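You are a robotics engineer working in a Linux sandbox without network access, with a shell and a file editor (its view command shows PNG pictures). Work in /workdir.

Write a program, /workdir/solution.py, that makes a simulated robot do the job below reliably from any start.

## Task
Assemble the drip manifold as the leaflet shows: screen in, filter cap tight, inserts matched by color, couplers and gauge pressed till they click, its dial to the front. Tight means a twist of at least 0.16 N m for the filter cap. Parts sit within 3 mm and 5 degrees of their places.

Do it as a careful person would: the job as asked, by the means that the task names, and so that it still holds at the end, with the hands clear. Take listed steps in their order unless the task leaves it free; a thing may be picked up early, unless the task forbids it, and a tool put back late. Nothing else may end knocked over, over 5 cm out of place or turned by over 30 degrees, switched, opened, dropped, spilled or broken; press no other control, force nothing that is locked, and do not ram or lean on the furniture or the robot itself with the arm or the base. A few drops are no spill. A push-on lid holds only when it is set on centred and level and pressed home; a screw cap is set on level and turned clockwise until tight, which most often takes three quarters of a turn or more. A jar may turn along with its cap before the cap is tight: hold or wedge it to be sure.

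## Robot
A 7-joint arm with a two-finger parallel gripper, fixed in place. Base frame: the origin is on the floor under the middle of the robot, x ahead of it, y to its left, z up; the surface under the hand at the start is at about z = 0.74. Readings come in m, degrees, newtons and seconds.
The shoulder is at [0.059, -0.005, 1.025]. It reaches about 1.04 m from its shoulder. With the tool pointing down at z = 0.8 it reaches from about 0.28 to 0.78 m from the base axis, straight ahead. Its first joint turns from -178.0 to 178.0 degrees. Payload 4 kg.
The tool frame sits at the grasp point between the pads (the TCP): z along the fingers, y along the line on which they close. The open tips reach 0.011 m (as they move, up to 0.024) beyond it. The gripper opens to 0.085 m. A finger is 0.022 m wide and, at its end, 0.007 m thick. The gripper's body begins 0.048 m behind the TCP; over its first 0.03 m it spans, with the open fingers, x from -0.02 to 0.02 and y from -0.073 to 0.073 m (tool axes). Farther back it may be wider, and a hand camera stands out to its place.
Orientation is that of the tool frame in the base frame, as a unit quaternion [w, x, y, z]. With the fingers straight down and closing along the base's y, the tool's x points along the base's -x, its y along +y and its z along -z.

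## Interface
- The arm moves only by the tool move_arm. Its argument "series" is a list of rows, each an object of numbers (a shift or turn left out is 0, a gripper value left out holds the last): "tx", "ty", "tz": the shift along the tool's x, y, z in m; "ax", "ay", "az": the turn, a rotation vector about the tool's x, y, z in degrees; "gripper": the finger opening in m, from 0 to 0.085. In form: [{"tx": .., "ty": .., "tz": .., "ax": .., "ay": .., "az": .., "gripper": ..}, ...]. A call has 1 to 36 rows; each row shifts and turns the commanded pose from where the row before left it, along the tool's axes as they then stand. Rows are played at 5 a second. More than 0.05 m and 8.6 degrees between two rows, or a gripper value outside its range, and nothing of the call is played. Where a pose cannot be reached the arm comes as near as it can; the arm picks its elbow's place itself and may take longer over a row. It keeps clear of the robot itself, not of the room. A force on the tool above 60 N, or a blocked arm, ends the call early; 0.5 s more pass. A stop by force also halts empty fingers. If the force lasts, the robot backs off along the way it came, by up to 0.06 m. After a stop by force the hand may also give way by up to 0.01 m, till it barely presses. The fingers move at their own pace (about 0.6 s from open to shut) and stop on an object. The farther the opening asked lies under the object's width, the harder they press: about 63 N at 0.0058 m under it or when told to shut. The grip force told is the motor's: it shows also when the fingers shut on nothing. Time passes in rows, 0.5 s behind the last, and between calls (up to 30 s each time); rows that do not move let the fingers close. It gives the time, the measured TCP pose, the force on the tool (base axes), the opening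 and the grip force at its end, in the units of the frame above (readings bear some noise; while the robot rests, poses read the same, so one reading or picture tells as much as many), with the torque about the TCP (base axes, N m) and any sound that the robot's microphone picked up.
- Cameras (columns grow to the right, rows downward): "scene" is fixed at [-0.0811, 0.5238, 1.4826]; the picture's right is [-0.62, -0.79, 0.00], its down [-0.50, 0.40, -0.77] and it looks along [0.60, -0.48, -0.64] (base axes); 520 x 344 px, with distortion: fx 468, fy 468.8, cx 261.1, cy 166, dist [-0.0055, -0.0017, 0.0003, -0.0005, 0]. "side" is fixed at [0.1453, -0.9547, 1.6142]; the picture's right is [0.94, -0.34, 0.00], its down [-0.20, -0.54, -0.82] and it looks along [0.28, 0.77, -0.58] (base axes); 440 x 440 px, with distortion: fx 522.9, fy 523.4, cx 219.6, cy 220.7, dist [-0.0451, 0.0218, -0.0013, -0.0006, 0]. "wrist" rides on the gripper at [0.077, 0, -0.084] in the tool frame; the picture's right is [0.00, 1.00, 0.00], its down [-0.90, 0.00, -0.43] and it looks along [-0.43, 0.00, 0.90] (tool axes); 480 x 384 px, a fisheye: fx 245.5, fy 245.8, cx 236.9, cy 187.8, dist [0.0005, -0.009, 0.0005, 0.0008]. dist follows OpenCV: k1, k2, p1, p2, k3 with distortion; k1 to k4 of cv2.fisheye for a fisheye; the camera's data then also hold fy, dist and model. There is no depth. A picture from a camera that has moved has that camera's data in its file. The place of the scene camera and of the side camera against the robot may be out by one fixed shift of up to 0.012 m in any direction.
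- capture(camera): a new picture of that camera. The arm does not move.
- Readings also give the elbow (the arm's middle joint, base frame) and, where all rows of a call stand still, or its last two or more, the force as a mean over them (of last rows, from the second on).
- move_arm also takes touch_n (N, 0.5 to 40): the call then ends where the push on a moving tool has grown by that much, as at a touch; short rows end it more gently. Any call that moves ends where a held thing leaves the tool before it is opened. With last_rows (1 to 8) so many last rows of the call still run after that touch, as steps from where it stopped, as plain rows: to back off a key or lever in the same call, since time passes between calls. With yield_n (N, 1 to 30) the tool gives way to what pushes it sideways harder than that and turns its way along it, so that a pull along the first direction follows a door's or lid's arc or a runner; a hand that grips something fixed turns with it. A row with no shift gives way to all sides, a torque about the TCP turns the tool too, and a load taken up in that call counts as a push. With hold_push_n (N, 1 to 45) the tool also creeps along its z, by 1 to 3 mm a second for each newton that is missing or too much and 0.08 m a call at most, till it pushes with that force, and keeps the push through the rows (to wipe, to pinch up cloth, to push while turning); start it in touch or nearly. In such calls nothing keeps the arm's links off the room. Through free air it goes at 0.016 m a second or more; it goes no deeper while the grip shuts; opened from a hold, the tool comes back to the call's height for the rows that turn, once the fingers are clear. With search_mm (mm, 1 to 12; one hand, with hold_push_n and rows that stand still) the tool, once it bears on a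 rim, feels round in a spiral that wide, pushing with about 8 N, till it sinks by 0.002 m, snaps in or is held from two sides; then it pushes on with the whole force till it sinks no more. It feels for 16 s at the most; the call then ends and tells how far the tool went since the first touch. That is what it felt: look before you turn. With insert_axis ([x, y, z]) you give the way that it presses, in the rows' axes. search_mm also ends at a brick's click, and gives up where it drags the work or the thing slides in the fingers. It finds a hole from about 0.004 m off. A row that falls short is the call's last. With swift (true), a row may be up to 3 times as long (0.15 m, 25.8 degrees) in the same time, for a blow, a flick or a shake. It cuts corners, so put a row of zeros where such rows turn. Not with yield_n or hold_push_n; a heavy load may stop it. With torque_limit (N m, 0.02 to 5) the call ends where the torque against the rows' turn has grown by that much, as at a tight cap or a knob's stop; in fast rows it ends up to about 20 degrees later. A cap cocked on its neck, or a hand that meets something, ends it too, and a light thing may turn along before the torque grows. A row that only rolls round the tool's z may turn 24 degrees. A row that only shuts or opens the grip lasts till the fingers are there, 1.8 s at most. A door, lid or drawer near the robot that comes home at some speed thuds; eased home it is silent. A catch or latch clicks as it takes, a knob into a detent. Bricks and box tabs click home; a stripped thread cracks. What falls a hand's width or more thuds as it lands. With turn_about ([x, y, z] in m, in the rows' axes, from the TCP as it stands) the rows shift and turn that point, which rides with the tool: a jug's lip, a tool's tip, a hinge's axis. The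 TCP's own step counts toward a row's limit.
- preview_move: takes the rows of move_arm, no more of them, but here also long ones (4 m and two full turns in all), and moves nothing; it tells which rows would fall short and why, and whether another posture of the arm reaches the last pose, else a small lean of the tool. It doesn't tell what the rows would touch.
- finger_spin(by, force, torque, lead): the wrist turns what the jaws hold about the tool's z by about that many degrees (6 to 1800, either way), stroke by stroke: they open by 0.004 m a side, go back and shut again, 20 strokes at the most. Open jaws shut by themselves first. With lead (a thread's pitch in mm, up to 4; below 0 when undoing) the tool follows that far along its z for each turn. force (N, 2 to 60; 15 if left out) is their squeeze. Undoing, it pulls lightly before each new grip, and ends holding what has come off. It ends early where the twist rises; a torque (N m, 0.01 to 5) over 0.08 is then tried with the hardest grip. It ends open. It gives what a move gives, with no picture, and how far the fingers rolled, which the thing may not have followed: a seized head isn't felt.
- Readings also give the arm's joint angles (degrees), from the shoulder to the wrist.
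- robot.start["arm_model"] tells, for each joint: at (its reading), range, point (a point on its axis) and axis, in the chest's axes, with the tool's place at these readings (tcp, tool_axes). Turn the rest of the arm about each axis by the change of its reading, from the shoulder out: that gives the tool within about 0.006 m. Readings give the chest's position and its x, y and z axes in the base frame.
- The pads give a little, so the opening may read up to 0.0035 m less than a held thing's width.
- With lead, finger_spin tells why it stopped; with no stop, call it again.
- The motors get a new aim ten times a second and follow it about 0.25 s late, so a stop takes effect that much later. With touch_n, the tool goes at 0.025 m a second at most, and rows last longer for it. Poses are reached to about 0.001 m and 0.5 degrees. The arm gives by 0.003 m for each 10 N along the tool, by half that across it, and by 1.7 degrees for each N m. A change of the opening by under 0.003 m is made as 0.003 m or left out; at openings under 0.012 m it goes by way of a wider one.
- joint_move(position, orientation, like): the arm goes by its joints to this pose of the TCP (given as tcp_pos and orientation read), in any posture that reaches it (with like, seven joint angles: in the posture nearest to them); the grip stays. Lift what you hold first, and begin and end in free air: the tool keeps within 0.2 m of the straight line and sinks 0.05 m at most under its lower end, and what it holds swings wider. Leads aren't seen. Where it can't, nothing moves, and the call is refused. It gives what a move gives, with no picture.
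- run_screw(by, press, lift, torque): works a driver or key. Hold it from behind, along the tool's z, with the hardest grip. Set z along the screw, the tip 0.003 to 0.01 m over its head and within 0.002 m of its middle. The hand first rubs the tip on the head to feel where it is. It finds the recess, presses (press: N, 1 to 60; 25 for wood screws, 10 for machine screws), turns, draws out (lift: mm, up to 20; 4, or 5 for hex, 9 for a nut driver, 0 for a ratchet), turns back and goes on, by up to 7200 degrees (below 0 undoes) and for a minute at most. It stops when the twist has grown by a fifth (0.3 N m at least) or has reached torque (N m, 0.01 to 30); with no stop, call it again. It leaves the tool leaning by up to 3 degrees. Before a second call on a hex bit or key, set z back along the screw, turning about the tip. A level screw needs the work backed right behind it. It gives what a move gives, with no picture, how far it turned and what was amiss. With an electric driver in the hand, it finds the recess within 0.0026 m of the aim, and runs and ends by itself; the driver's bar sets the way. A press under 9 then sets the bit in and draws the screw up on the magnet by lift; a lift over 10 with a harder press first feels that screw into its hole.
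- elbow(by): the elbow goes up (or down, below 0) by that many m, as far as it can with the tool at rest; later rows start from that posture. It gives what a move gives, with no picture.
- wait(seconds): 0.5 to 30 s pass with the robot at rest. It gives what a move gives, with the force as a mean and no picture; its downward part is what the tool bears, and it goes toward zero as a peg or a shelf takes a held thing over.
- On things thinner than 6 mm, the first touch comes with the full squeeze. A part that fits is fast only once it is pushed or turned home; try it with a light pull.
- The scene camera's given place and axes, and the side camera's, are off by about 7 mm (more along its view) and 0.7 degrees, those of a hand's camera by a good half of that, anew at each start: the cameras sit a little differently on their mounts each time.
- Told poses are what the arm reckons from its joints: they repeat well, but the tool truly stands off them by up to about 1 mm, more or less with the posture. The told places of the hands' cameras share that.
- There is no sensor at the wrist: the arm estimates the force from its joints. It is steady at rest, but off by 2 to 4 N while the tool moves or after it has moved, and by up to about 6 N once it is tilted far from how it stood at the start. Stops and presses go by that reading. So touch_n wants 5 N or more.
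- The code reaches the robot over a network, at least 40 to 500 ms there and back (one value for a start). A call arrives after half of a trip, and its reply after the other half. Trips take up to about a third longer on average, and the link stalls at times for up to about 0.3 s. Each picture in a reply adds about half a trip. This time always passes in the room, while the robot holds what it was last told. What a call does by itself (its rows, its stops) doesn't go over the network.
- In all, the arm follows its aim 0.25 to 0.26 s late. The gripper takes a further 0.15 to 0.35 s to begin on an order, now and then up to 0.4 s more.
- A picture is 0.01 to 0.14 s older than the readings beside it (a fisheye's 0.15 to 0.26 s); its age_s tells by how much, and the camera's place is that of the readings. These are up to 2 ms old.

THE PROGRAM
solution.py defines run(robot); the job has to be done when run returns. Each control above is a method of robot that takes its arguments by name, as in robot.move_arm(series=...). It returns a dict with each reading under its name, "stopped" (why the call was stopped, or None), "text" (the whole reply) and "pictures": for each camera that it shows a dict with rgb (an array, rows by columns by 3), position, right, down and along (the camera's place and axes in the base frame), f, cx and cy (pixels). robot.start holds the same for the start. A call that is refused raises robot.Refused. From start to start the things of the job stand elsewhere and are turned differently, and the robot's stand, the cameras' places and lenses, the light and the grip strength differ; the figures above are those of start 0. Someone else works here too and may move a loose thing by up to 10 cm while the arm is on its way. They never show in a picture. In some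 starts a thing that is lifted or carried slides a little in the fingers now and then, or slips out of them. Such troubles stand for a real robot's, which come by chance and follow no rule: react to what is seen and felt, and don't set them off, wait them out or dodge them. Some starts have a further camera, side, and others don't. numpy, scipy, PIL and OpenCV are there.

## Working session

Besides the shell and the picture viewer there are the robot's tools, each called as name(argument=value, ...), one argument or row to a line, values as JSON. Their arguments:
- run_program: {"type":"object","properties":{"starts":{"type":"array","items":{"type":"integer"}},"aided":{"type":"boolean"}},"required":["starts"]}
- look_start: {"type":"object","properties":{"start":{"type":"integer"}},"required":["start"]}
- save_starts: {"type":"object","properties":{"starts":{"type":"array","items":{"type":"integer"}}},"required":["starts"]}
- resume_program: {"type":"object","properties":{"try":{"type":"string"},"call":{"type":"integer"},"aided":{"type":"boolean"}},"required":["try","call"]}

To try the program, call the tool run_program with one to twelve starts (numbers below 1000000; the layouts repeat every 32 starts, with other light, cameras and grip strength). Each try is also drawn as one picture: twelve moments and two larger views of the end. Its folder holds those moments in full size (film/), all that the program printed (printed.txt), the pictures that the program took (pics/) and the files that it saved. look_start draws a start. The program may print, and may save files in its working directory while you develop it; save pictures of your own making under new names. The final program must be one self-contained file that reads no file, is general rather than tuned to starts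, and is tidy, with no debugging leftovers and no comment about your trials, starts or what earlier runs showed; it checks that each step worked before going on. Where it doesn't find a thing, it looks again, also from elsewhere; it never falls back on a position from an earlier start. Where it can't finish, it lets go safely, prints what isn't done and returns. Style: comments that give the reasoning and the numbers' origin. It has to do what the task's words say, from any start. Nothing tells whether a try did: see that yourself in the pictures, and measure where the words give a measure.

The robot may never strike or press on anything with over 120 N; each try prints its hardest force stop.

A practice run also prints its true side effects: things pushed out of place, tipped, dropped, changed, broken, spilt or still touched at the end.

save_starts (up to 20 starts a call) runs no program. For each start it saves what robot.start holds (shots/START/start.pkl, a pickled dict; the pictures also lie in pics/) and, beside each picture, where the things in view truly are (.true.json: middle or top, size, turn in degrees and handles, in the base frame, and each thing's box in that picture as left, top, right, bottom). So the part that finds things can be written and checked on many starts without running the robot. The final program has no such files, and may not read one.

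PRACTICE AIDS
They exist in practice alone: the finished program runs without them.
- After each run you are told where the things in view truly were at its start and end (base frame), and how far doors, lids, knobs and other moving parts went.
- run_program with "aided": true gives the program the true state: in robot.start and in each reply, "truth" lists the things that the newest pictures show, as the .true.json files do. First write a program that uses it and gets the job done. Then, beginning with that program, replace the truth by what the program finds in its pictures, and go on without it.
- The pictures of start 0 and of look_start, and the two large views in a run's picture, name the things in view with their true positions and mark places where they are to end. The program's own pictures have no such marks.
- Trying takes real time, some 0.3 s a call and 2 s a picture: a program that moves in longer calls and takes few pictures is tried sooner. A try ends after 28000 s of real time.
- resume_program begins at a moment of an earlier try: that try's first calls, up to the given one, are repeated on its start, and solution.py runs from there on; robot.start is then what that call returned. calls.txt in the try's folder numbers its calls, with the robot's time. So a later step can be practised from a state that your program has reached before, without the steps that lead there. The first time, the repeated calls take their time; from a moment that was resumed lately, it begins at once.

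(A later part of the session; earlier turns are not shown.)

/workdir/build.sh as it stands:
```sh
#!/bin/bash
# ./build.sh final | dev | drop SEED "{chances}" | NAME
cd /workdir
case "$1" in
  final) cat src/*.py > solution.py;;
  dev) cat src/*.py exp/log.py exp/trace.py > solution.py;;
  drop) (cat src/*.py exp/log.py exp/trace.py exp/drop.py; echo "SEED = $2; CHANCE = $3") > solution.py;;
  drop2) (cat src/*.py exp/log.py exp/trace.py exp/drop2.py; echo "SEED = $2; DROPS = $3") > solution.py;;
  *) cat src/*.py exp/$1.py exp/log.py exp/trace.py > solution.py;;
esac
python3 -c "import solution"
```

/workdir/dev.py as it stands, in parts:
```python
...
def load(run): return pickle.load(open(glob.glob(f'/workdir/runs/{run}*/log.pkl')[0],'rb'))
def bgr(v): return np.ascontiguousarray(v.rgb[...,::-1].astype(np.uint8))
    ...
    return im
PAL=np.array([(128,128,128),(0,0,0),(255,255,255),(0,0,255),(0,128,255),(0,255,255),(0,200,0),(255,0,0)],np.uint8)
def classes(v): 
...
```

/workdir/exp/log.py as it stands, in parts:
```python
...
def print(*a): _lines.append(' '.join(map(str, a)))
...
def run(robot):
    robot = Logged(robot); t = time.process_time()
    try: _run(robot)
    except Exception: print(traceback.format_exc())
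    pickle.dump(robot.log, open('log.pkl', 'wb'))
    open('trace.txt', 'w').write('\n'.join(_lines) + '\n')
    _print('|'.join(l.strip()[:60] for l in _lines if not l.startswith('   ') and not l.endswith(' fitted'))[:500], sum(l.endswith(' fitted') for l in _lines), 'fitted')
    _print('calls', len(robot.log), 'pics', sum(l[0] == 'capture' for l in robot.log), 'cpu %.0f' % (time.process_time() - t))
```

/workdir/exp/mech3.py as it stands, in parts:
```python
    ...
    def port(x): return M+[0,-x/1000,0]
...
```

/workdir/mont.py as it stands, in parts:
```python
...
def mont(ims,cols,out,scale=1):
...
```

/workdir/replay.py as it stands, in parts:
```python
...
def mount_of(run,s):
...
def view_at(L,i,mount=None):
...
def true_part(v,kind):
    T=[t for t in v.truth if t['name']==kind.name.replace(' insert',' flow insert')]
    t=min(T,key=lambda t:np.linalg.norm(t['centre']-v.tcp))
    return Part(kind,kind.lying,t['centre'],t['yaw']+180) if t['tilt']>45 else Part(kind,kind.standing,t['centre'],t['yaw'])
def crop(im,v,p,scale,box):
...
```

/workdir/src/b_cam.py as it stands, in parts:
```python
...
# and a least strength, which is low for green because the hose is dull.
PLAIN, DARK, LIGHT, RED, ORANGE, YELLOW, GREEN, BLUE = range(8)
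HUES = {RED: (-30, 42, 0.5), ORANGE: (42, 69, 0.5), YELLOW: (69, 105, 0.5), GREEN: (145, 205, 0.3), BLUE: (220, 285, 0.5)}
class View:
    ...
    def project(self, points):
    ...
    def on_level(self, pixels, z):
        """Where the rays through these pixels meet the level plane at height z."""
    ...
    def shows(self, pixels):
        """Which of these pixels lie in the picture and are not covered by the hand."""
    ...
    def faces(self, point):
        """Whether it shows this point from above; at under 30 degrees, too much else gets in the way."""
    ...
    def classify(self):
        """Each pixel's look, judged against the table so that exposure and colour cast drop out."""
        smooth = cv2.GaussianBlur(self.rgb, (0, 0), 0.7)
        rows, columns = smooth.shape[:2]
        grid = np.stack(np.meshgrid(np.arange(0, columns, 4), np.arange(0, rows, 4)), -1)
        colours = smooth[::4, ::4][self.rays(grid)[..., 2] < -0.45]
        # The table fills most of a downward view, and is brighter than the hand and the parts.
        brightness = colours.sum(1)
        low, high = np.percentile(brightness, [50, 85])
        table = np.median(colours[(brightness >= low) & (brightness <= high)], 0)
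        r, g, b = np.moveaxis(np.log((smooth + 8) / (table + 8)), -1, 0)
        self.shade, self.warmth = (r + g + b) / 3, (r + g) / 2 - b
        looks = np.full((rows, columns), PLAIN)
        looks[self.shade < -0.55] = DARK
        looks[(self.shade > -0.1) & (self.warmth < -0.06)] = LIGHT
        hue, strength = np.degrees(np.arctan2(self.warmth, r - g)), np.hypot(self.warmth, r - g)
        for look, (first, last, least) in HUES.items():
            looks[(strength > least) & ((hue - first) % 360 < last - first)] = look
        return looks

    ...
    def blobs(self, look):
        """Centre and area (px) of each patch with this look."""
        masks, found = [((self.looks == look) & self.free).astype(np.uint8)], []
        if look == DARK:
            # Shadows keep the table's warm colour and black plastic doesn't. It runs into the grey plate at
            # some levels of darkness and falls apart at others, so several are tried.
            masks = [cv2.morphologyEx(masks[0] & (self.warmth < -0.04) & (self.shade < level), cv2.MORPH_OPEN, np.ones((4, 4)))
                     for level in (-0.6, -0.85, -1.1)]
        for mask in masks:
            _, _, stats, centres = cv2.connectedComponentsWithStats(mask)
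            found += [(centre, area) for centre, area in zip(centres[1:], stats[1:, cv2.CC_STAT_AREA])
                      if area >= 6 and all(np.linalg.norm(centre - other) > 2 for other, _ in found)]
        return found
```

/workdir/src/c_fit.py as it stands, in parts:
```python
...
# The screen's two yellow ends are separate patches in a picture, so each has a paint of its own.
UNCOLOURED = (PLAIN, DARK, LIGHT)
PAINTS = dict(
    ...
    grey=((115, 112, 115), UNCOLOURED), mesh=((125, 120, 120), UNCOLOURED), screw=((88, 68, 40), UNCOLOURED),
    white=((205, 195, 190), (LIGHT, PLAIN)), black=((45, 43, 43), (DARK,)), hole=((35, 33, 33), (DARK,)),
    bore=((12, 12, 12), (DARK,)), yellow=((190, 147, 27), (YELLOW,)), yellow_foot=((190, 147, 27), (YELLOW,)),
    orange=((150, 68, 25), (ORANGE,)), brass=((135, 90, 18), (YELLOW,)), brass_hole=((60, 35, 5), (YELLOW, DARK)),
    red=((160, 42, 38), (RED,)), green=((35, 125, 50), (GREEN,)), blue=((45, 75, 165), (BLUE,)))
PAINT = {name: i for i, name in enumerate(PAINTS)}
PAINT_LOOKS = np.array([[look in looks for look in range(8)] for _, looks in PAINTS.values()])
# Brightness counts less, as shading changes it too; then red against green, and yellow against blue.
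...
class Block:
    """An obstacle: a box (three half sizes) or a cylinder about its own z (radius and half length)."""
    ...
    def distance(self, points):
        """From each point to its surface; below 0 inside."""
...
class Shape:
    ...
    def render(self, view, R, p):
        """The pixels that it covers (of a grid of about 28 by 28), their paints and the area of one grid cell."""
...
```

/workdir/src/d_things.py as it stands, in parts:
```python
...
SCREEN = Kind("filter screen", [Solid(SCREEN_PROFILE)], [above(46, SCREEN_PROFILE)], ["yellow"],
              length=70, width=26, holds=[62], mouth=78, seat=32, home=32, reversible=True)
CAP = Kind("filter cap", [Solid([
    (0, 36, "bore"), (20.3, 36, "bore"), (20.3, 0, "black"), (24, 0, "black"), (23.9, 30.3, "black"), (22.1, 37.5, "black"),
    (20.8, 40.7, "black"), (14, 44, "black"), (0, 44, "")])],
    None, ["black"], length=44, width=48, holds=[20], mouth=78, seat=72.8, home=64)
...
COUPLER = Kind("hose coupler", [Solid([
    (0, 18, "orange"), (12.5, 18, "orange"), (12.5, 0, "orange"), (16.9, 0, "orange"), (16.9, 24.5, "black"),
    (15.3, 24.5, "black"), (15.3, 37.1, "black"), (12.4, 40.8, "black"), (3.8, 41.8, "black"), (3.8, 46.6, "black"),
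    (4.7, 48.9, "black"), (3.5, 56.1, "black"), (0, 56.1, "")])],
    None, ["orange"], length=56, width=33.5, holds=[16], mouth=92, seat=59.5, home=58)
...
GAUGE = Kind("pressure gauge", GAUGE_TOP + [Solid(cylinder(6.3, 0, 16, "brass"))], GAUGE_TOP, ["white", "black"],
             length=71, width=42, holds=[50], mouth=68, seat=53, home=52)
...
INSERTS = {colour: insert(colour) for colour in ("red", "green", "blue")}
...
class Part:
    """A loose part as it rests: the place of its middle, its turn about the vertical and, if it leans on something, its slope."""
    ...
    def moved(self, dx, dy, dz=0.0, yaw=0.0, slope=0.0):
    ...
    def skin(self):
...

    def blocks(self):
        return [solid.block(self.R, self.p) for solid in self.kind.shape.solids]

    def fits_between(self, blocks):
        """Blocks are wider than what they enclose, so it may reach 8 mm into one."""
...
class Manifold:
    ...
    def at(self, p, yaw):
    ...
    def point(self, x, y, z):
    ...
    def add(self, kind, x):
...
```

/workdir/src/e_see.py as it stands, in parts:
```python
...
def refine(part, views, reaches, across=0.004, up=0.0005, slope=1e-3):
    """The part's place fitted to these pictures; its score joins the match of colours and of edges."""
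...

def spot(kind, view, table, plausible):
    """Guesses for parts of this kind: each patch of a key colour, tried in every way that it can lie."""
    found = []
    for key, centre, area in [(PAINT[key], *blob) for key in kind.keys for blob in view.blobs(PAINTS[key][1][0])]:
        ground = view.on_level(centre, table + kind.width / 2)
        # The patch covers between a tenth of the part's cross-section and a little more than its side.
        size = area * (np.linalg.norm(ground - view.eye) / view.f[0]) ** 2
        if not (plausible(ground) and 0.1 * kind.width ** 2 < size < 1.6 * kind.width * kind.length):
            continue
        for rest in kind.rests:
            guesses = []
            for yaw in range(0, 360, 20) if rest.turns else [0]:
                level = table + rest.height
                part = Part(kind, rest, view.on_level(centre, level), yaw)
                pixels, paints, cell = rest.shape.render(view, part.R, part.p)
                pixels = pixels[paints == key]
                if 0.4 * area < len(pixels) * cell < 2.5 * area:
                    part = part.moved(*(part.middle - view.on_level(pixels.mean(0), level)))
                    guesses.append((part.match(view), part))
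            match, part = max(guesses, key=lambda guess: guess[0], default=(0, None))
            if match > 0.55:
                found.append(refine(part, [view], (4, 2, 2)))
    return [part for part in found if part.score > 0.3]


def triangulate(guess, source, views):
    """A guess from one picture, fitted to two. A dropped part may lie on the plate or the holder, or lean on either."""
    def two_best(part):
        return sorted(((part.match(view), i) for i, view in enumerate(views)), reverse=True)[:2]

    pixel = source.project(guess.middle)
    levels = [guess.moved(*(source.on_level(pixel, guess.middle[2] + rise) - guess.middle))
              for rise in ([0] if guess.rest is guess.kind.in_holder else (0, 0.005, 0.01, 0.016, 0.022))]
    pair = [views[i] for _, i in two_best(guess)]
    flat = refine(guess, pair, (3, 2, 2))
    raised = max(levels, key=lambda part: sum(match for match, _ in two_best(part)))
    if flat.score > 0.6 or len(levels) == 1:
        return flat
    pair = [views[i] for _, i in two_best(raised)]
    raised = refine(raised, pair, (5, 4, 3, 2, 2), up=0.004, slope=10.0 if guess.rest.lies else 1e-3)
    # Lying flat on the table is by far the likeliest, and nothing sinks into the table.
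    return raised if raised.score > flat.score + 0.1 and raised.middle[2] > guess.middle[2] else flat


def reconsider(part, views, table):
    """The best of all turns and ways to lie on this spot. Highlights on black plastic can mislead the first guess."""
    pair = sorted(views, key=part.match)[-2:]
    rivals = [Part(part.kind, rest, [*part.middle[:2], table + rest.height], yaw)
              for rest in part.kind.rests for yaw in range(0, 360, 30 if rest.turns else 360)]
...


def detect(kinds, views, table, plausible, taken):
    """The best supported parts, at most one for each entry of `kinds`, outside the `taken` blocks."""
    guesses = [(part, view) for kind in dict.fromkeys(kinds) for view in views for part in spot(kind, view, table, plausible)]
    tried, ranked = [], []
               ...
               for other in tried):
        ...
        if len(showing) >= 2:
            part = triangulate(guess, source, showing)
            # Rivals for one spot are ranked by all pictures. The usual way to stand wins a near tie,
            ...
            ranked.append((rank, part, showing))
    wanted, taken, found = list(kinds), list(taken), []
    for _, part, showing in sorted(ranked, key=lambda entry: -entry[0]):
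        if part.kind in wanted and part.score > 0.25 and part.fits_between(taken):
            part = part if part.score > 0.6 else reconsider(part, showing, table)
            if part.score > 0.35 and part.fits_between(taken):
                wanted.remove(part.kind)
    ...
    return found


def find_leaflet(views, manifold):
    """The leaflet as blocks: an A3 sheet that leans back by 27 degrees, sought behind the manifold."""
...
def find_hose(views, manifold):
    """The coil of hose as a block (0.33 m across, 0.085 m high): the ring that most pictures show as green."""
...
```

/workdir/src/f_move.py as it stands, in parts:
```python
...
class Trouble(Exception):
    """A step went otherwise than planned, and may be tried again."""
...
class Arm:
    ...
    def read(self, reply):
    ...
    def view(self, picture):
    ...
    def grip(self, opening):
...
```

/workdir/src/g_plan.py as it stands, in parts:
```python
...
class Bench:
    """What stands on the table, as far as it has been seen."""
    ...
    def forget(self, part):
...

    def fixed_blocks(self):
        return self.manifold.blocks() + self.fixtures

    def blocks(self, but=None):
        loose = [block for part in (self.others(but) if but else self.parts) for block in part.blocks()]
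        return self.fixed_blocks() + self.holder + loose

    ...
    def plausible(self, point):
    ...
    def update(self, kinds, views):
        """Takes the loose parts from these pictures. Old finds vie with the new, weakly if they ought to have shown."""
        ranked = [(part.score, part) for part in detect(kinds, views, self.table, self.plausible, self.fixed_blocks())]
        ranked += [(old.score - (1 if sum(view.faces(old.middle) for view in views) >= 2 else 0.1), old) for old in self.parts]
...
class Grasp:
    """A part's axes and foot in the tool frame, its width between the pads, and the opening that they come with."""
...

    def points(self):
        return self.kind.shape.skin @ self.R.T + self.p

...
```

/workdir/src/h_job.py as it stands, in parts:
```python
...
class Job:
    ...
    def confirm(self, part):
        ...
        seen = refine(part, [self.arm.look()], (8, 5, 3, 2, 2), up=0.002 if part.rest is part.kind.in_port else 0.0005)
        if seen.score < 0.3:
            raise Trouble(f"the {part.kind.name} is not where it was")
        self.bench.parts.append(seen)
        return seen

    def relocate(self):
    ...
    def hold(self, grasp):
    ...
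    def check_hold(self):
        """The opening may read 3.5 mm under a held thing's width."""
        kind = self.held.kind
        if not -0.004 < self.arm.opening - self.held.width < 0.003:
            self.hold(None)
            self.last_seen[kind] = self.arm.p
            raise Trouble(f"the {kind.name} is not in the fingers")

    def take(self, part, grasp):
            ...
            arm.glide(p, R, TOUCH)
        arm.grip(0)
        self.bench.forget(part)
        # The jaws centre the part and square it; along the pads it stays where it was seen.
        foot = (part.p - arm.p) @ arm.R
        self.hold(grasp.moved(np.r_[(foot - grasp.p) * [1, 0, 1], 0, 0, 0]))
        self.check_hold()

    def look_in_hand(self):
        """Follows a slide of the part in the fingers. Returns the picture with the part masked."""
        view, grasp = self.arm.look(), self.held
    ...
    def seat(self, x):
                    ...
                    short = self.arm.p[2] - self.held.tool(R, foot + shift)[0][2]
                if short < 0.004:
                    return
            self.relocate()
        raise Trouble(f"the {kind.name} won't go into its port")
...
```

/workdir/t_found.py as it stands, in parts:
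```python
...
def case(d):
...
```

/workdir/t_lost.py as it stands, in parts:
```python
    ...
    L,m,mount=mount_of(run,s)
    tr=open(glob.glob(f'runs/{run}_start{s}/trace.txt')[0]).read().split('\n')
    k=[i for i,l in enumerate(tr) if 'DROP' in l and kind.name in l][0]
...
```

```bash
cd /workdir; cat > t2.py <<'E'
from t_found import *
ims=[]
for id_ in ('025/41/774','025/41/155','025/47/348'):
    d=[d for d in D if d['id']==id_][0]; b,V,kind=case(d); c=np.array(d['truth']['centre'])
    print(id_,'fixture gaps',[round(f.distance(c),3) for f in b.fixtures],b.plausible(c))
    for v in V:
        print('  ',[(kind.rests.index(p.rest),((p.middle-c)*1000).round(),round(p.score,2)) for p in spot(kind,v,b.table,lambda p:np.linalg.norm(p-c)<0.05)])
        ims.append(crop(cv2.resize(bgr(v),None,fx=3,fy=3,interpolation=cv2.INTER_CUBIC),v,c,3,260))
    for v in V: ims.append(crop(cv2.resize(classes(v),None,fx=3,fy=3,interpolation=cv2.INTER_NEAREST),v,c,3,260))
mont(ims,6,'view/lost.png')
E
python3 t2.py | sed 's/np.float64//g'
```

```text
025/41/774 fixture gaps [(0.007), (0.076), (0.18)] True
   [(2, array([ 0.,  2., -2.]), (0.7)), (4, array([-8., -4.,  5.]), (0.53))]Traceback (most recent call last):
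  File "/workdir/t2.py", line 8, in <module>
    ims.append(crop(cv2.resize(bgr(v),None,fx=3,fy=3,interpolation=cv2.INTER_CUBIC),v,c,3,260))
               ^^^^
NameError: name 'crop' is not defined
```

View /workdir/view/lost.png

```text
The path /workdir/view/lost.png does not exist. Please provide a valid path.
```

```bash
cd /workdir; sed -i '1a from replay import crop' t2.py; python3 t2.py | sed 's/np.float64//g'
```

```text
025/41/774 fixture gaps [(0.007), (0.076), (0.18)] True
   [(2, array([ 0.,  2., -2.]), (0.7)), (4, array([-8., -4.,  5.]), (0.53))]
   [(0, array([ -7., -27.,  30.]), (0.32)), (2, array([ 1., -0., -2.]), (0.39))]
   [(2, array([-0.,  0., -2.]), (0.71)), (4, array([-4., -1.,  5.]), (0.48))]
025/41/155 fixture gaps [(0.177), (0.214), (0.126)] True
   [(1, array([ 0., -1.,  1.]), (0.45))]
   []
   [(1, array([ 1., -3.,  0.]), (0.36))]
025/47/348 fixture gaps [(0.204), (0.279), (0.536)] True
   [(2, array([-0.,  1., -0.]), (0.77))]
   [(0, array([ 6., -1., 14.]), (0.39)), (2, array([-0., -1., -0.]), (0.49))]
   [(2, array([-0., -1., -0.]), (0.58))]
```

View /workdir/view/lost.png

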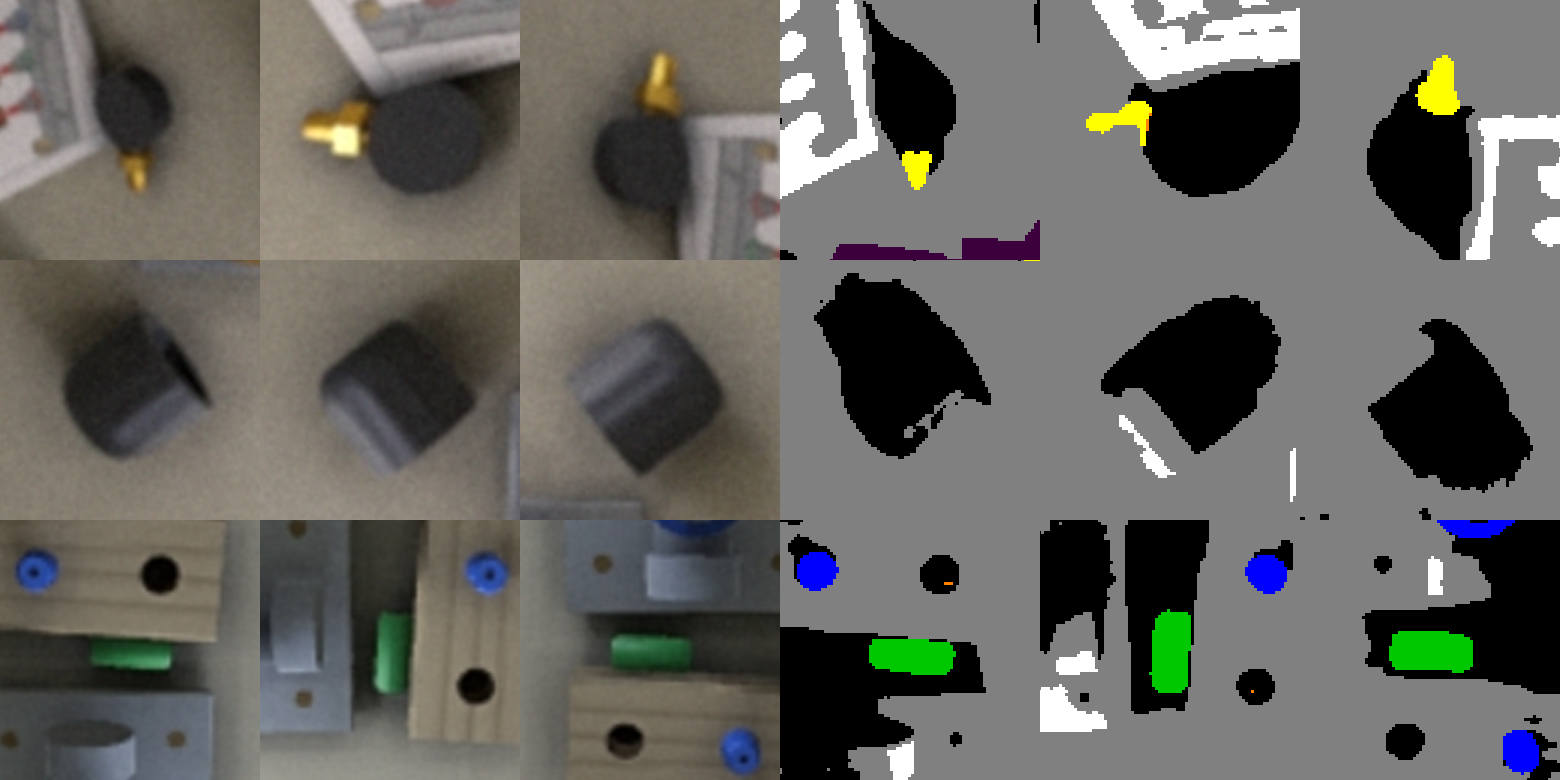

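```bash
cd /workdir; cp -r src /tmp/src_before; python3 - <<'E'
def sub(p,a,b):
    s=open(p).read(); assert s.count(a)==1,(p,a,s.count(a)); open(p,'w').write(s.replace(a,b))
s=open('src/e_see.py').read()
old=s[s.index('def triangulate('):s.index('def reconsider(')]
new='''def triangulate(guess, source, views, supports):
    """A guess from one picture, fitted to two. A dropped part may lie on one of the supporting boxes, or lean on it."""
    def fit(part, reaches, **freedom):
        return refine(part, sorted(views, key=part.match)[-2:], reaches, **freedom)

    def lifted(rise):
        return guess.moved(*(source.on_level(source.project(guess.middle), guess.middle[2] + rise) - guess.middle))

    flat = fit(guess, (3, 2, 2))
    rivals = [(flat.score, flat)]
    for box in supports if flat.score < 0.6 and guess.rest is not guess.kind.in_holder else ():
        half_height = box.centre[2] - (guess.middle[2] - guess.rest.height)
        on_top, leaning = lifted(2 * half_height), lifted(half_height)
        if box.distance(np.array([*on_top.middle[:2], box.centre[2]])) < 0:
            on_top = fit(on_top, (5, 3, 2, 2))
            rivals.append((on_top.score, on_top))
        if guess.rest.lies and box.distance(leaning.skin()).min() < 0.005:
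            # With two more freedoms it fits anything a little better.
            leaning = fit(leaning, (5, 4, 3, 2, 2), up=0.004, slope=10.0)
            if abs(leaning.slope) > 5 and leaning.middle[2] > guess.middle[2]:
                rivals.append((leaning.score - 0.1, leaning))
    return max(rivals, key=lambda rival: rival[0])[1]


'''
s=s.replace(old,new)
s=s.replace('def detect(kinds, views, table, plausible, taken):\n    """The best supported parts, at most one for each entry of `kinds`, outside the `taken` blocks."""\n    guesses = [(part, view) for kind in dict.fromkeys(kinds) for view in views for part in spot(kind, view, table, plausible)]',
 'def detect(kinds, views, bench):\n    """The loose parts that these pictures bear out best, at most one for each entry of `kinds`."""\n    guesses = [(part, view) for kind in dict.fromkeys(kinds) for view in views for part in spot(kind, view, bench)]')
s=s.replace('triangulate(guess, source, showing)','triangulate(guess, source, showing, [bench.manifold.plate()] + bench.holder)')
s=s.replace('wanted, taken, found = list(kinds), list(taken), []','wanted, taken, found = list(kinds), bench.manifold.blocks(), []')
s=s.replace('reconsider(part, showing, table)\n','reconsider(part, showing, bench.table)\n')
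s=s.replace('if part.score > 0.35 and part.fits_between(taken):','if part.score > 0.35 and part.fits_between(taken) and bench.plausible(part.middle):')
s=s.replace('def spot(kind, view, table, plausible):','def spot(kind, view, bench):')
s=s.replace('ground = view.on_level(centre, table + kind.width / 2)','ground = view.on_level(centre, bench.table + kind.width / 2)')
s=s.replace('if not (plausible(ground) and','if not (bench.plausible(ground) and')
s=s.replace('level = table + rest.height','level = bench.table + rest.height')
open('src/e_see.py','w').write(s)
sub('src/d_things.py','''    def blocks(self):
        plate = Block(self.R, self.point(0, 0, 0.005), [0.21, 0.05, 0.006])
        return [plate] + [solid''','''    def plate(self):
        return Block(self.R, self.point(0, 0, 0.005), [0.21, 0.05, 0.0055])

    def blocks(self):
        return [self.plate()] + [solid''')
sub('src/g_plan.py','detect(kinds, views, self.table, self.plausible, self.fixed_blocks())','detect(kinds, views, self)')
sub('src/g_plan.py','''    def fixed_blocks(self):
        return self.manifold.blocks() + self.fixtures

''','')
sub('src/g_plan.py','return self.fixed_blocks() + self.holder + loose','return self.manifold.blocks() + self.fixtures + self.holder + loose')
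E
(python3 t_found.py 0 2 > /tmp/f0.txt & python3 t_found.py 1 2 > /tmp/f1.txt; wait); sort /tmp/f0.txt /tmp/f1.txt > /tmp/found_b.txt; grep -c ' ok' /tmp/found_b.txt; grep -v ' ok' /tmp/found_b.txt; grep -E "025/36|025/41/671" /tmp/found_b.txt
cat > t2.py <<'E'
from t_found import *
# shade of the cap's paints at the true pose
for d in D:
    if d['name']!='filter cap': continue
    b,V,kind=case(d); t=d['truth']; c=np.array(t['centre']); rest=CAP.rests[{0:0,90:1,180:2}[int(round(t['tilt']/90)*90)]]
    p=Part(CAP,rest,c,t['yaw']+180); o=[]
    for v in V:
        px,pa,_=rest.shape.render(v,p.R,p.p); k=v.shows(px); px,pa=px[k],pa[k]; sh=v.at(v.shade,px)
        f=lambda m: np.percentile(sh[m],[10,50]).round(1) if m.sum()>10 else ''
        o.append('k%s b%s'%(f(pa==PAINT['black']),f(pa==PAINT['bore'])))
    print(d['id'],t['tilt'],' '.join(o))
E
python3 t2.py
```

```text
55
021/3/149 pressure faces 3 [198  75  15] t78 | r2 0.44 err [ 0  1 -5] dt 12 BAD
021/3/90 pressure faces 3 [220  45  16] t87 | r2 0.42 err [-3 -1 -6] dt 3 BAD
021/5/147 pressure faces 3 [56 25 40] t135 | r3 0.48 err [ 15 -23 -23] dt 61 BAD
022/8/102 pressure faces 2 [267  45  46] t116 | none
022/8/112 pressure faces 1 [267  45  46] t116 | none
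022/8/72 pressure faces 3 [267  45  46] t116 | none
022/8/82 pressure faces 3 [267  45  46] t116 | none
022/8/92 pressure faces 3 [267  45  46] t116 | r2 0.46 err [  6  -3 -14] dt 26 BAD
025/41/155 filter c faces 3 [-256   52   24] t90 | r1 0.40 err [-391 -165    0] dt 0 BAD
025/41/734 pressure faces 1 [-93 150  12] t91 | none
025/41/804 pressure faces 1 [-93 150  12] t91 | none
025/44/128 filter c faces 3 [-239 -243   23] t90 | r0 0.42 err [ 0  0 -1] dt 90 BAD
025/47/294 green in faces 3 [223 -14  20] t42 | r2 0.43 err [ -1  -1 -13] dt 48 BAD
025/47/312 green in faces 3 [223  -2   7] t90 | r2 0.51 err [ 0 -3  0] dt 0 BAD
025/47/330 green in faces 3 [224 -12   7] t90 | r2 0.39 err [ 1 -4  0] dt 0 BAD
025/36/137 filter c faces 3 [-371  -13   22] t180 | r2 0.82 err [1 0 0] dt 0 ok
025/36/165 filter c faces 3 [   1 -121   23] t90 | r1 0.86 err [0 1 0] dt 0 ok
025/36/249 red inse faces 3 [181  20  17] t90 | r2 0.50 err [0 0 0] dt 0 ok
025/36/70 filter s faces 3 [-247  -98   13] t90 | r1 0.84 err [ 0  1 -1] dt 0 ok
025/41/671 pressure faces 3 [286 -43  34] t92 | r2 0.73 err [-2 -2 -2] dt 6 ok
015/9/111 90 k[-1.3 -1. ] b[-1.5 -1.4] k[-1.3 -1. ] b[-1.3 -1.2] k[-1.3 -1. ] b[-1.3 -1.1]
015/9/176 90 k[-1.4 -1.1] b[-1.4 -1.1] k[-1.3 -1. ] b k[-1.4 -1.1] b
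025/36/137 180 k[-1.5 -1.2] b[-2.8 -2.5] k[-1.3 -0.9] b[-2.7 -2.6] k[-1.1 -0.9] b[-2.7 -2.4]
025/36/165 90 k[-1.4 -1.1] b[-0.9 -0.8] k[-1.4 -1.1] b k[-1.3 -1.1] b
025/41/155 90 k[-1.4 -1.2] b k[-1.3 -1.1] b k[-1.3 -0.8] b
025/41/214 90 k[-1.4 -0.8] b k[-1.3 -0.9] b k[-1.3 -0.9] b[-0.5 -0.3]
025/44/128 90 k[-1.3 -0.7] b[-2.6 -2.5] k[-1.4 -0.7] b[-2.7 -2.5] k[-1.2 -0.6] b[-2.8 -2.6]
025/44/161 180 k[-1.3 -1.1] b[-2.9 -2.5] k[-1.3 -1. ] b[-2.8 -2.5] k[-1.2 -1. ] b[-2.9 -2.3]
025/44/250 180 k[-1.2 -0.9] b[-2.7 -2.5] k[-1.1 -0.9] b[-2.7 -2.4] k[-1.2 -0.9] b[-2.6 -2.4]
025/47/135 0 k[-1.5 -1.1] b k[-1.2 -0.9] b k[-1.2 -1. ] b
```

```bash
cd /workdir; python3 - <<'E'
def sub(p,a,b):
    s=open(p).read(); assert s.count(a)==1,(p,a,s.count(a)); open(p,'w').write(s.replace(a,b))
sub('src/b_cam.py','PLAIN, DARK, LIGHT, RED, ORANGE, YELLOW, GREEN, BLUE = range(8)','LOOKS = PLAIN, DARK, VOID, LIGHT, RED, ORANGE, YELLOW, GREEN, BLUE = range(9)')
sub('src/b_cam.py','''        looks[self.shade < -0.55] = DARK
''','''        looks[self.shade < -0.55] = DARK
        looks[self.shade < -2.0] = VOID  # black plastic reads down to -1.5, the inside of the cap about -2.5
''')
sub('src/b_cam.py','''            masks = [cv2.morphologyEx(masks[0] & (self.warmth < -0.04) & (self.shade < level), cv2.MORPH_OPEN, np.ones((4, 4)))
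                     for level in (-0.6, -0.85, -1.1)]''','''            black = self.free & ((self.looks == VOID) | (self.looks == DARK) & (self.warmth < -0.04))
            masks = [cv2.morphologyEx((black & (self.shade < level)).astype(np.uint8), cv2.MORPH_OPEN, np.ones((4, 4)))
                     for level in (-0.6, -0.85, -1.1)]''')
sub('src/c_fit.py','UNCOLOURED = (PLAIN, DARK, LIGHT)','UNCOLOURED = (PLAIN, DARK, VOID, LIGHT)')
sub('src/c_fit.py','hole=((35, 33, 33), (DARK,)),','hole=((35, 33, 33), (DARK, VOID)),')
sub('src/c_fit.py','bore=((12, 12, 12), (DARK,))','bore=((12, 12, 12), (VOID,))')
sub('src/c_fit.py','(YELLOW, DARK))','(YELLOW, DARK, VOID))')
sub('src/c_fit.py','for look in range(8)]','for look in LOOKS]')
sub('dev.py','PAL=np.array([(128,128,128),(0,0,0),','PAL=np.array([(128,128,128),(0,0,0),(90,0,90),')
E
(python3 t_found.py 0 2 'filter cap' > /tmp/f0.txt & python3 t_found.py 1 2 'filter cap' > /tmp/f1.txt; wait); sort /tmp/f0.txt /tmp/f1.txt; grep "filter c" /tmp/found_b.txt | cut -d'|' -f2 | tr '\n' ';'
cat > t_void.py <<'E'
# share of very dark pixels on black plastic, at the true places, over many logs
from replay import *
for d in sorted(glob.glob('runs/02[35]_*')+glob.glob('runs/01[2-6]_*'))[::2]:
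    try: L=pickle.load(open(d+'/log.pkl','rb'))
    except Exception: continue
    sh={}; tl=[]
    for i in [i for i,l in enumerate(L) if l[0]=='capture' and l[2].get('truth')][:45:2]:
        v=view_at(L,i)
        for t in v.truth:
            k={'filter cap':CAP,'hose coupler':COUPLER,'pressure gauge':GAUGE}.get(t['name'])
            if k is None or t['tilt']>5 or not v.faces(np.array(t['centre'])): continue
            p=Part(k,k.standing,t['centre'],t['yaw']); px,pa,_=k.shape.render(v,p.R,p.p); m=v.shows(px)&(pa==PAINT['black'])
            if m.sum()>50: sh.setdefault(k.name[-3:],[]).append(np.mean(v.at(v.shade,px[m])<-2.0))
    print(d[5:],{k:(round(float(np.mean(x)),2),round(float(np.max(x)),2)) for k,x in sh.items()})
E
python3 t_void.py
```

```text
015/9/111 filter c faces 3 [-365    9   23] t90 | r1 0.63 err [-1 -1  1] dt 0 ok
015/9/176 filter c faces 3 [-363   11   23] t90 | r1 0.68 err [ 0 -1  1] dt 0 ok
025/36/137 filter c faces 3 [-371  -13   22] t180 | r2 0.79 err [ 1  0 -1] dt 0 ok
025/36/165 filter c faces 3 [   1 -121   23] t90 | r1 0.67 err [0 1 0] dt 0 ok
025/41/155 filter c faces 3 [-256   52   24] t90 | r1 0.47 err [-1  1  0] dt 0 ok
025/41/214 filter c faces 3 [  -2 -126   24] t90 | r1 0.65 err [0 0 0] dt 0 ok
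025/44/128 filter c faces 3 [-239 -243   23] t90 | none
025/44/161 filter c faces 3 [-222  -95   22] t180 | r2 0.66 err [1 0 0] dt 0 ok
025/44/250 filter c faces 3 [   0 -120   22] t180 | none
025/47/135 filter c faces 3 [-269   32   22] t0 | r0 0.78 err [ 0  0 -1] dt 0 ok
 r1 0.63 err [-1 -1  1] dt 0 ok; r1 0.85 err [ 0 -1  1] dt 0 ok; r2 0.82 err [1 0 0] dt 0 ok; r1 0.86 err [0 1 0] dt 0 ok; r1 0.40 err [-391 -165    0] dt 0 BAD; r1 0.68 err [0 0 0] dt 0 ok; r0 0.42 err [ 0  0 -1] dt 90 BAD; r2 0.77 err [1 0 0] dt 0 ok; r2 0.74 err [1 0 0] dt 0 ok; r0 0.78 err [ 0  0 -1] dt 0 ok;012_start0 {'cap': (0.0, 0.0), 'uge': (0.0, 0.0), 'ler': (0.0, 0.01)}
012_start2 {'cap': (0.0, 0.03), 'uge': (0.0, 0.0), 'ler': (0.0, 0.01)}
012_start4 {'cap': (0.0, 0.02), 'uge': (0.0, 0.0), 'ler': (0.0, 0.01)}
012_start6 {'cap': (0.0, 0.0), 'uge': (0.0, 0.0), 'ler': (0.0, 0.01)}
013_start10 {'cap': (0.0, 0.02), 'uge': (0.0, 0.0), 'ler': (0.0, 0.0)}
013_start12 {'cap': (0.0, 0.01), 'uge': (0.0, 0.0), 'ler': (0.0, 0.02)}
013_start14 {'cap': (0.0, 0.03), 'uge': (0.0, 0.0), 'ler': (0.0, 0.01)}
013_start16 {'cap': (0.0, 0.01), 'uge': (0.0, 0.01), 'ler': (0.0, 0.03)}
013_start18 {'cap': (0.0, 0.01), 'uge': (0.0, 0.0), 'ler': (0.0, 0.01)}
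013_start8 {'cap': (0.0, 0.0), 'uge': (0.0, 0.0), 'ler': (0.0, 0.01)}
014_start2 {'cap': (0.0, 0.0), 'uge': (0.0, 0.0), 'ler': (0.0, 0.0)}
015_start12 {'cap': (0.0, 0.0), 'uge': (0.0, 0.0), 'ler': (0.0, 0.0)}
015_start16 {'cap': (0.0, 0.0), 'uge': (0.0, 0.0), 'ler': (0.0, 0.0)}
015_start9 {'cap': (0.0, 0.0), 'uge': (0.0, 0.0), 'ler': (0.0, 0.0)}
023_start34 {'cap': (0.0, 0.02), 'uge': (0.0, 0.0), 'ler': (0.0, 0.0)}
023_start37 {'cap': (0.0, 0.0), 'uge': (0.0, 0.0), 'ler': (0.0, 0.02)}
023_start42 {'cap': (0.0, 0.01), 'uge': (0.0, 0.0), 'ler': (0.0, 0.01)}
025_start36 {'cap': (0.0, 0.01), 'uge': (0.0, 0.0), 'ler': (0.0, 0.0)}
025_start44 {'cap': (0.0, 0.0), 'uge': (0.0, 0.0), 'ler': (0.0, 0.0)}
```

```bash
cd /workdir; python3 - <<'E'
def sub(p,a,b):
    s=open(p).read(); assert s.count(a)==1,(p,a,s.count(a)); open(p,'w').write(s.replace(a,b))
sub('src/c_fit.py','bore=((12, 12, 12), (VOID,))','bore=((12, 12, 12), (DARK, VOID))')
sub('src/e_see.py','pixels = pixels[paints == key]','pixels = pixels[(paints == key) | (paints == PAINT["bore"])]')
E
(python3 t_found.py 0 2 'filter cap' > /tmp/f0.txt & python3 t_found.py 1 2 'filter cap' > /tmp/f1.txt; wait); sort /tmp/f0.txt /tmp/f1.txt
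```

```text
015/9/111 filter c faces 3 [-365    9   23] t90 | r1 0.63 err [-1 -1  1] dt 0 ok
015/9/176 filter c faces 3 [-363   11   23] t90 | r1 0.86 err [ 0 -1  1] dt 0 ok
025/36/137 filter c faces 3 [-371  -13   22] t180 | r2 0.84 err [ 1  0 -1] dt 0 ok
025/36/165 filter c faces 3 [   1 -121   23] t90 | r1 0.86 err [0 1 0] dt 0 ok
025/41/155 filter c faces 3 [-256   52   24] t90 | r1 0.59 err [-1  1  0] dt 0 ok
025/41/214 filter c faces 3 [  -2 -126   24] t90 | r1 0.69 err [0 0 0] dt 0 ok
025/44/128 filter c faces 3 [-239 -243   23] t90 | r1 0.43 err [ 1 -1  1] dt 0 ok
025/44/161 filter c faces 3 [-222  -95   22] t180 | r2 0.82 err [0 0 0] dt 0 ok
025/44/250 filter c faces 3 [   0 -120   22] t180 | r2 0.83 err [ 0  0 -1] dt 0 ok
025/47/135 filter c faces 3 [-269   32   22] t0 | r0 0.78 err [ 0  0 -1] dt 0 ok
```

```bash
cd /workdir; for f in runs/*/trace.txt runs/*/printed.txt; do grep -q DROP $f || grep -H -i -E "not in the fingers|thud|left the|slid" $f | cut -c1-200 | head -3; done | head -20; for f in runs/01[0-9]*/trace.txt runs/023*/trace.txt; do grep -q DROP $f || grep -H look_in_hand $f | awk -F'shift' '{split($2,a,"rot"); gsub(/[\[\]]/," ",a[1]); split(a[1],v," "); if (v[1]*v[1]+v[3]*v[3]>9) print substr($0,1,150)}'; done | head -20
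```

```text
runs/013_start11/trace.txt:   [320] move_arm ['stopped in row 3: the held thing left the tool; the commanded pose is now the measured one']
runs/013_start13/trace.txt:   [266] move_arm ['stopped in row 3: the held thing left the tool; the commanded pose is now the measured one']
runs/013_start17/trace.txt:   [289] move_arm ['stopped in row 3: the held thing left the tool; the commanded pose is now the measured one']
runs/013_start18/trace.txt:   [292] move_arm ['stopped in row 3: the held thing left the tool; the commanded pose is now the measured one']
runs/013_start19/trace.txt:   [335] move_arm ['stopped in row 3: the held thing left the tool; the commanded pose is now the measured one']
runs/013_start8/trace.txt:   [342] move_arm ['stopped in row 3: the held thing left the tool; the commanded pose is now the measured one']
runs/018_start1/trace.txt:    [45] slide moved [ 13.1  49.2 -16.3] F [-0.8, 0.6, 6.3]
runs/018_start1/trace.txt:    raise Trouble(f"the {kind.name} is not in the fingers")
runs/018_start1/trace.txt:<run_path>.Trouble: the filter cap is not in the fingers
runs/010_start0/printed.txt:   [168] joint_move ['heard: thud', 'stopped: the held thing left the tool; the commanded pose is now the measured one']
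runs/010_start0/printed.txt:  the hose coupler is not in the fingers
runs/010_start0/printed.txt:   [262] move_arm ['stopped in row 4: the held thing left the tool; the commanded pose is now the measured one']
runs/012_start4/printed.txt:   [445] move_arm ['stopped in row 3: the held thing left the tool; the commanded pose is now the measured one']
runs/012_start6/printed.txt:   [322] move_arm ['stopped in row 3: the held thing left the tool; the commanded pose is now the measured one']
```

```bash
cd /workdir; python3 - <<'E'
def sub(p,a,b):
    s=open(p).read(); assert s.count(a)==1,(p,a,s.count(a)); open(p,'w').write(s.replace(a,b))
h='src/h_job.py'
sub(h,'''        if seen.score < 0.3:
            raise Trouble(f"the {part.kind.name} is not where it was")
        self.bench.parts.append(seen)
        return seen
''','''        # An empty spot scores next to nothing. A part that is half hidden scores too low to be placed by this picture.
        if seen.score < 0.15:
            raise Trouble(f"the {part.kind.name} is not where it was")
        self.bench.parts.append(seen if seen.score > 0.3 else part)
        return self.bench.parts[-1]
''')
sub(h,'''        """The opening may read 3.5 mm under a held thing's width."""
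        kind = self.held.kind
        if not -0.004 < self.arm.opening - self.held.width < 0.003:
            self.hold(None)
            self.last_seen[kind] = self.arm.p
            raise Trouble(f"the {kind.name} is not in the fingers")
''','''        """The opening may read 3.5 mm under a held thing's width. What hangs askew is kept till it can be put down."""
        held, width = self.held, self.arm.opening
        if not -0.004 < width - held.width < 0.003:
            self.hold(Grasp(held.kind, held.R, held.p, width, min(width + 0.016, 0.085)) if width > 0.003 else None)
            self.last_seen[held.kind] = self.arm.p
            raise Trouble(f"the {held.kind.name} is not in the fingers as it should be")
''')
sub(h,'''        arm.grip(0)
        self.bench.forget(part)
        # The jaws centre the part and square it; along the pads it stays where it was seen.
        foot = (part.p - arm.p) @ arm.R
        self.hold(grasp.moved(np.r_[(foot - grasp.p) * [1, 0, 1], 0, 0, 0]))
        self.check_hold()
''','''        arm.grip(0)
        self.bench.forget(part)
        if not grasp.suits(arm.opening):
            arm.grip(grasp.opening)
            raise Trouble(f"the fingers missed the {part.kind.name}")
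        # The jaws centre the part and square it; along the pads it stays where it was seen.
        foot = (part.p - arm.p) @ arm.R
        self.hold(grasp.moved(np.r_[(foot - grasp.p) * [1, 0, 1], 0, 0, 0]))
''')
sub(h,'''        """The opening may read 3.5 mm under a held thing's width. What hangs askew is kept till it can be put down."""
        held, width = self.held, self.arm.opening
        if not -0.004 < width - held.width < 0.003:
''','''        """The fingers shut if the part has slipped out. One that hangs askew is kept till it can be put down."""
        held, width = self.held, self.arm.opening
        if not held.suits(width):
''')
sub('src/g_plan.py','''    def points(self):
        return self.kind.shape.skin''','''    def suits(self, opening):
        """The opening may read 3.5 mm under a held thing's width."""
        return -0.004 < opening - self.width < 0.003

    def points(self):
        return self.kind.shape.skin''')
sub(h,'''                if short < 0.004:
                    return
''','''                # A part that has sunk below its seat is beside the port.
                if self.bench.table + kind.seat - foot[2] - 0.004 < short < 0.004:
                    return
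''')
E
grep -h "lower short" runs/023*/trace.txt runs/025*/trace.txt runs/021*/trace.txt runs/013*/trace.txt | awk '{print $4}' | sort -n | head -20 | tr '\n' ' '
python3 - <<'E'
import glob,re
# lowest 'short' for parts that are not inserts
out=[]
for f in glob.glob('/workdir/runs/02[1-5]*/trace.txt'):
    kind=None; prev=''
    for l in open(f):
        m=re.search(r'find (\w+ \w+)',l)
        if m: kind=m[1]
        m=re.search(r'lower short (\S+)',l)
        if m and 'insert' not in kind and 'port' in prev: out.append((float(m[1]),kind,f[14:26]))
        prev=l
print(sorted(out)[:10])
E
```

```text
-4.3 -4.1 -4.0 -4.0 -4.0 -3.9 -3.9 -3.9 -3.8 -3.7 -3.7 -3.6 -3.6 -3.6 -3.5 -3.4 -3.4 -3.4 -3.4 -3.4 [(-3.9, 'pressure gauge', '021_start5/t'), (-2.4, 'hose coupler', '023_start34/'), (-2.2, 'pressure gauge', '022_start7/t'), (-1.6, 'pressure gauge', '023_start38/'), (-1.5, 'pressure gauge', '023_start34/'), (-1.1, 'filter screen', '025_start41/'), (-1.1, 'pressure gauge', '023_start35/'), (-1.0, 'hose coupler', '023_start38/'), (-1.0, 'hose coupler', '025_start41/'), (-0.9, 'hose coupler', '023_start38/')]
```

```bash
cd /workdir; sed -i 's/foot\[2\] - 0.004 < short < 0.004/foot[2] - 0.0045 < short < 0.004/' src/h_job.py; cat > t_survey2.py <<'E'
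# the survey of logged runs, replayed with the current code
from replay import *
import os
dirs=[d for d in sorted(glob.glob('runs/01[3-5]_*')+glob.glob('runs/02[1-9]_*')+glob.glob('runs/03*')) if os.path.exists(d+'/log.pkl') and os.path.exists(d+'/trace.txt')]
seen=set(); todo=[]
for d in dirs[::-1]:
    s=int(d.split('start')[1])
    if s not in seen: seen.add(s); todo.append((d[5:8],s))
for run,s in todo[int(sys.argv[1])::2]:
    try: L,m,mount=mount_of(run,s)
    except Exception as e: print(run,s,'skip'); continue
    n=int([l for l in open(glob.glob(f'runs/{run}_start{s}/trace.txt')[0]) if 'survey' in l][0].split(']')[0].split('[')[1])
    V=[view_at(L,i,mount) for i in range(n+1) if L[i][0]=='capture']
    b=Bench(m,find_leaflet(V,m)+find_hose(V,m)); b.update([SCREEN,CAP,GAUGE,*INSERTS.values()]+[COUPLER]*3,V)
    T=[t for v in V for t in v.truth]; bad=[]; 
    for p in b.parts:
        t=min([t for t in T if t['name']==p.kind.name.replace(' insert',' flow insert')],key=lambda t:np.linalg.norm(t['centre']-p.middle))
        e=np.abs(p.middle-t['centre']).max()*1000
        if e>3 or abs(np.degrees(np.arccos(p.R[2,2]))-t['tilt'])>5: bad.append((p.kind.name,round(e)))
    print(run,s,len(b.parts),'min score %.2f'%min(p.score for p in b.parts),bad,flush=True)
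E
(python3 t_survey2.py 0 > /tmp/f0.txt 2>&1 & python3 t_survey2.py 1 > /tmp/f1.txt 2>&1; wait); cat /tmp/f0.txt /tmp/f1.txt | tr '\n' ';'
```

```text
025 47 9 min score 0.64 [];025 41 9 min score 0.52 [];023 49 9 min score 0.63 [];023 38 9 min score 0.53 [];023 35 9 min score 0.67 [];022 8 9 min score 0.62 [];022 14 9 min score 0.58 [];021 5 9 min score 0.56 [];021 17 9 min score 0.63 [];015 4 9 min score 0.49 [];015 13 9 min score 0.53 [];015 10 9 min score 0.60 [];013 19 9 min score 0.65 [];013 15 9 min score 0.48 [];025 44 9 min score 0.56 [];025 36 9 min score 0.53 [];023 42 9 min score 0.61 [];023 37 9 min score 0.57 [];023 34 9 min score 0.60 [];022 7 9 min score 0.61 [];022 11 9 min score 0.62 [];021 3 9 min score 0.61 [];015 9 9 min score 0.59 [];015 16 9 min score 0.62 [];015 12 9 min score 0.55 [];014 2 skip;013 18 9 min score 0.61 [];
```

```bash
cd /workdir; sed -i "s/^    _print('|'.join(l.strip()\[:60\] for l in _lines if not l.startswith('   ') and not l.endswith(' fitted'))\[:500\]/    _print('|'.join(l.strip()[:50] for l in _lines if not l.startswith('   ') and not l.endswith(' fitted') and 'as it should' not in l)[-420:]/" exp/log.py; ./build.sh drop2 7 "dict(screen=1,cap=1,insert=1,coupler=2,gauge=1)"
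```

```text
(no output)
```

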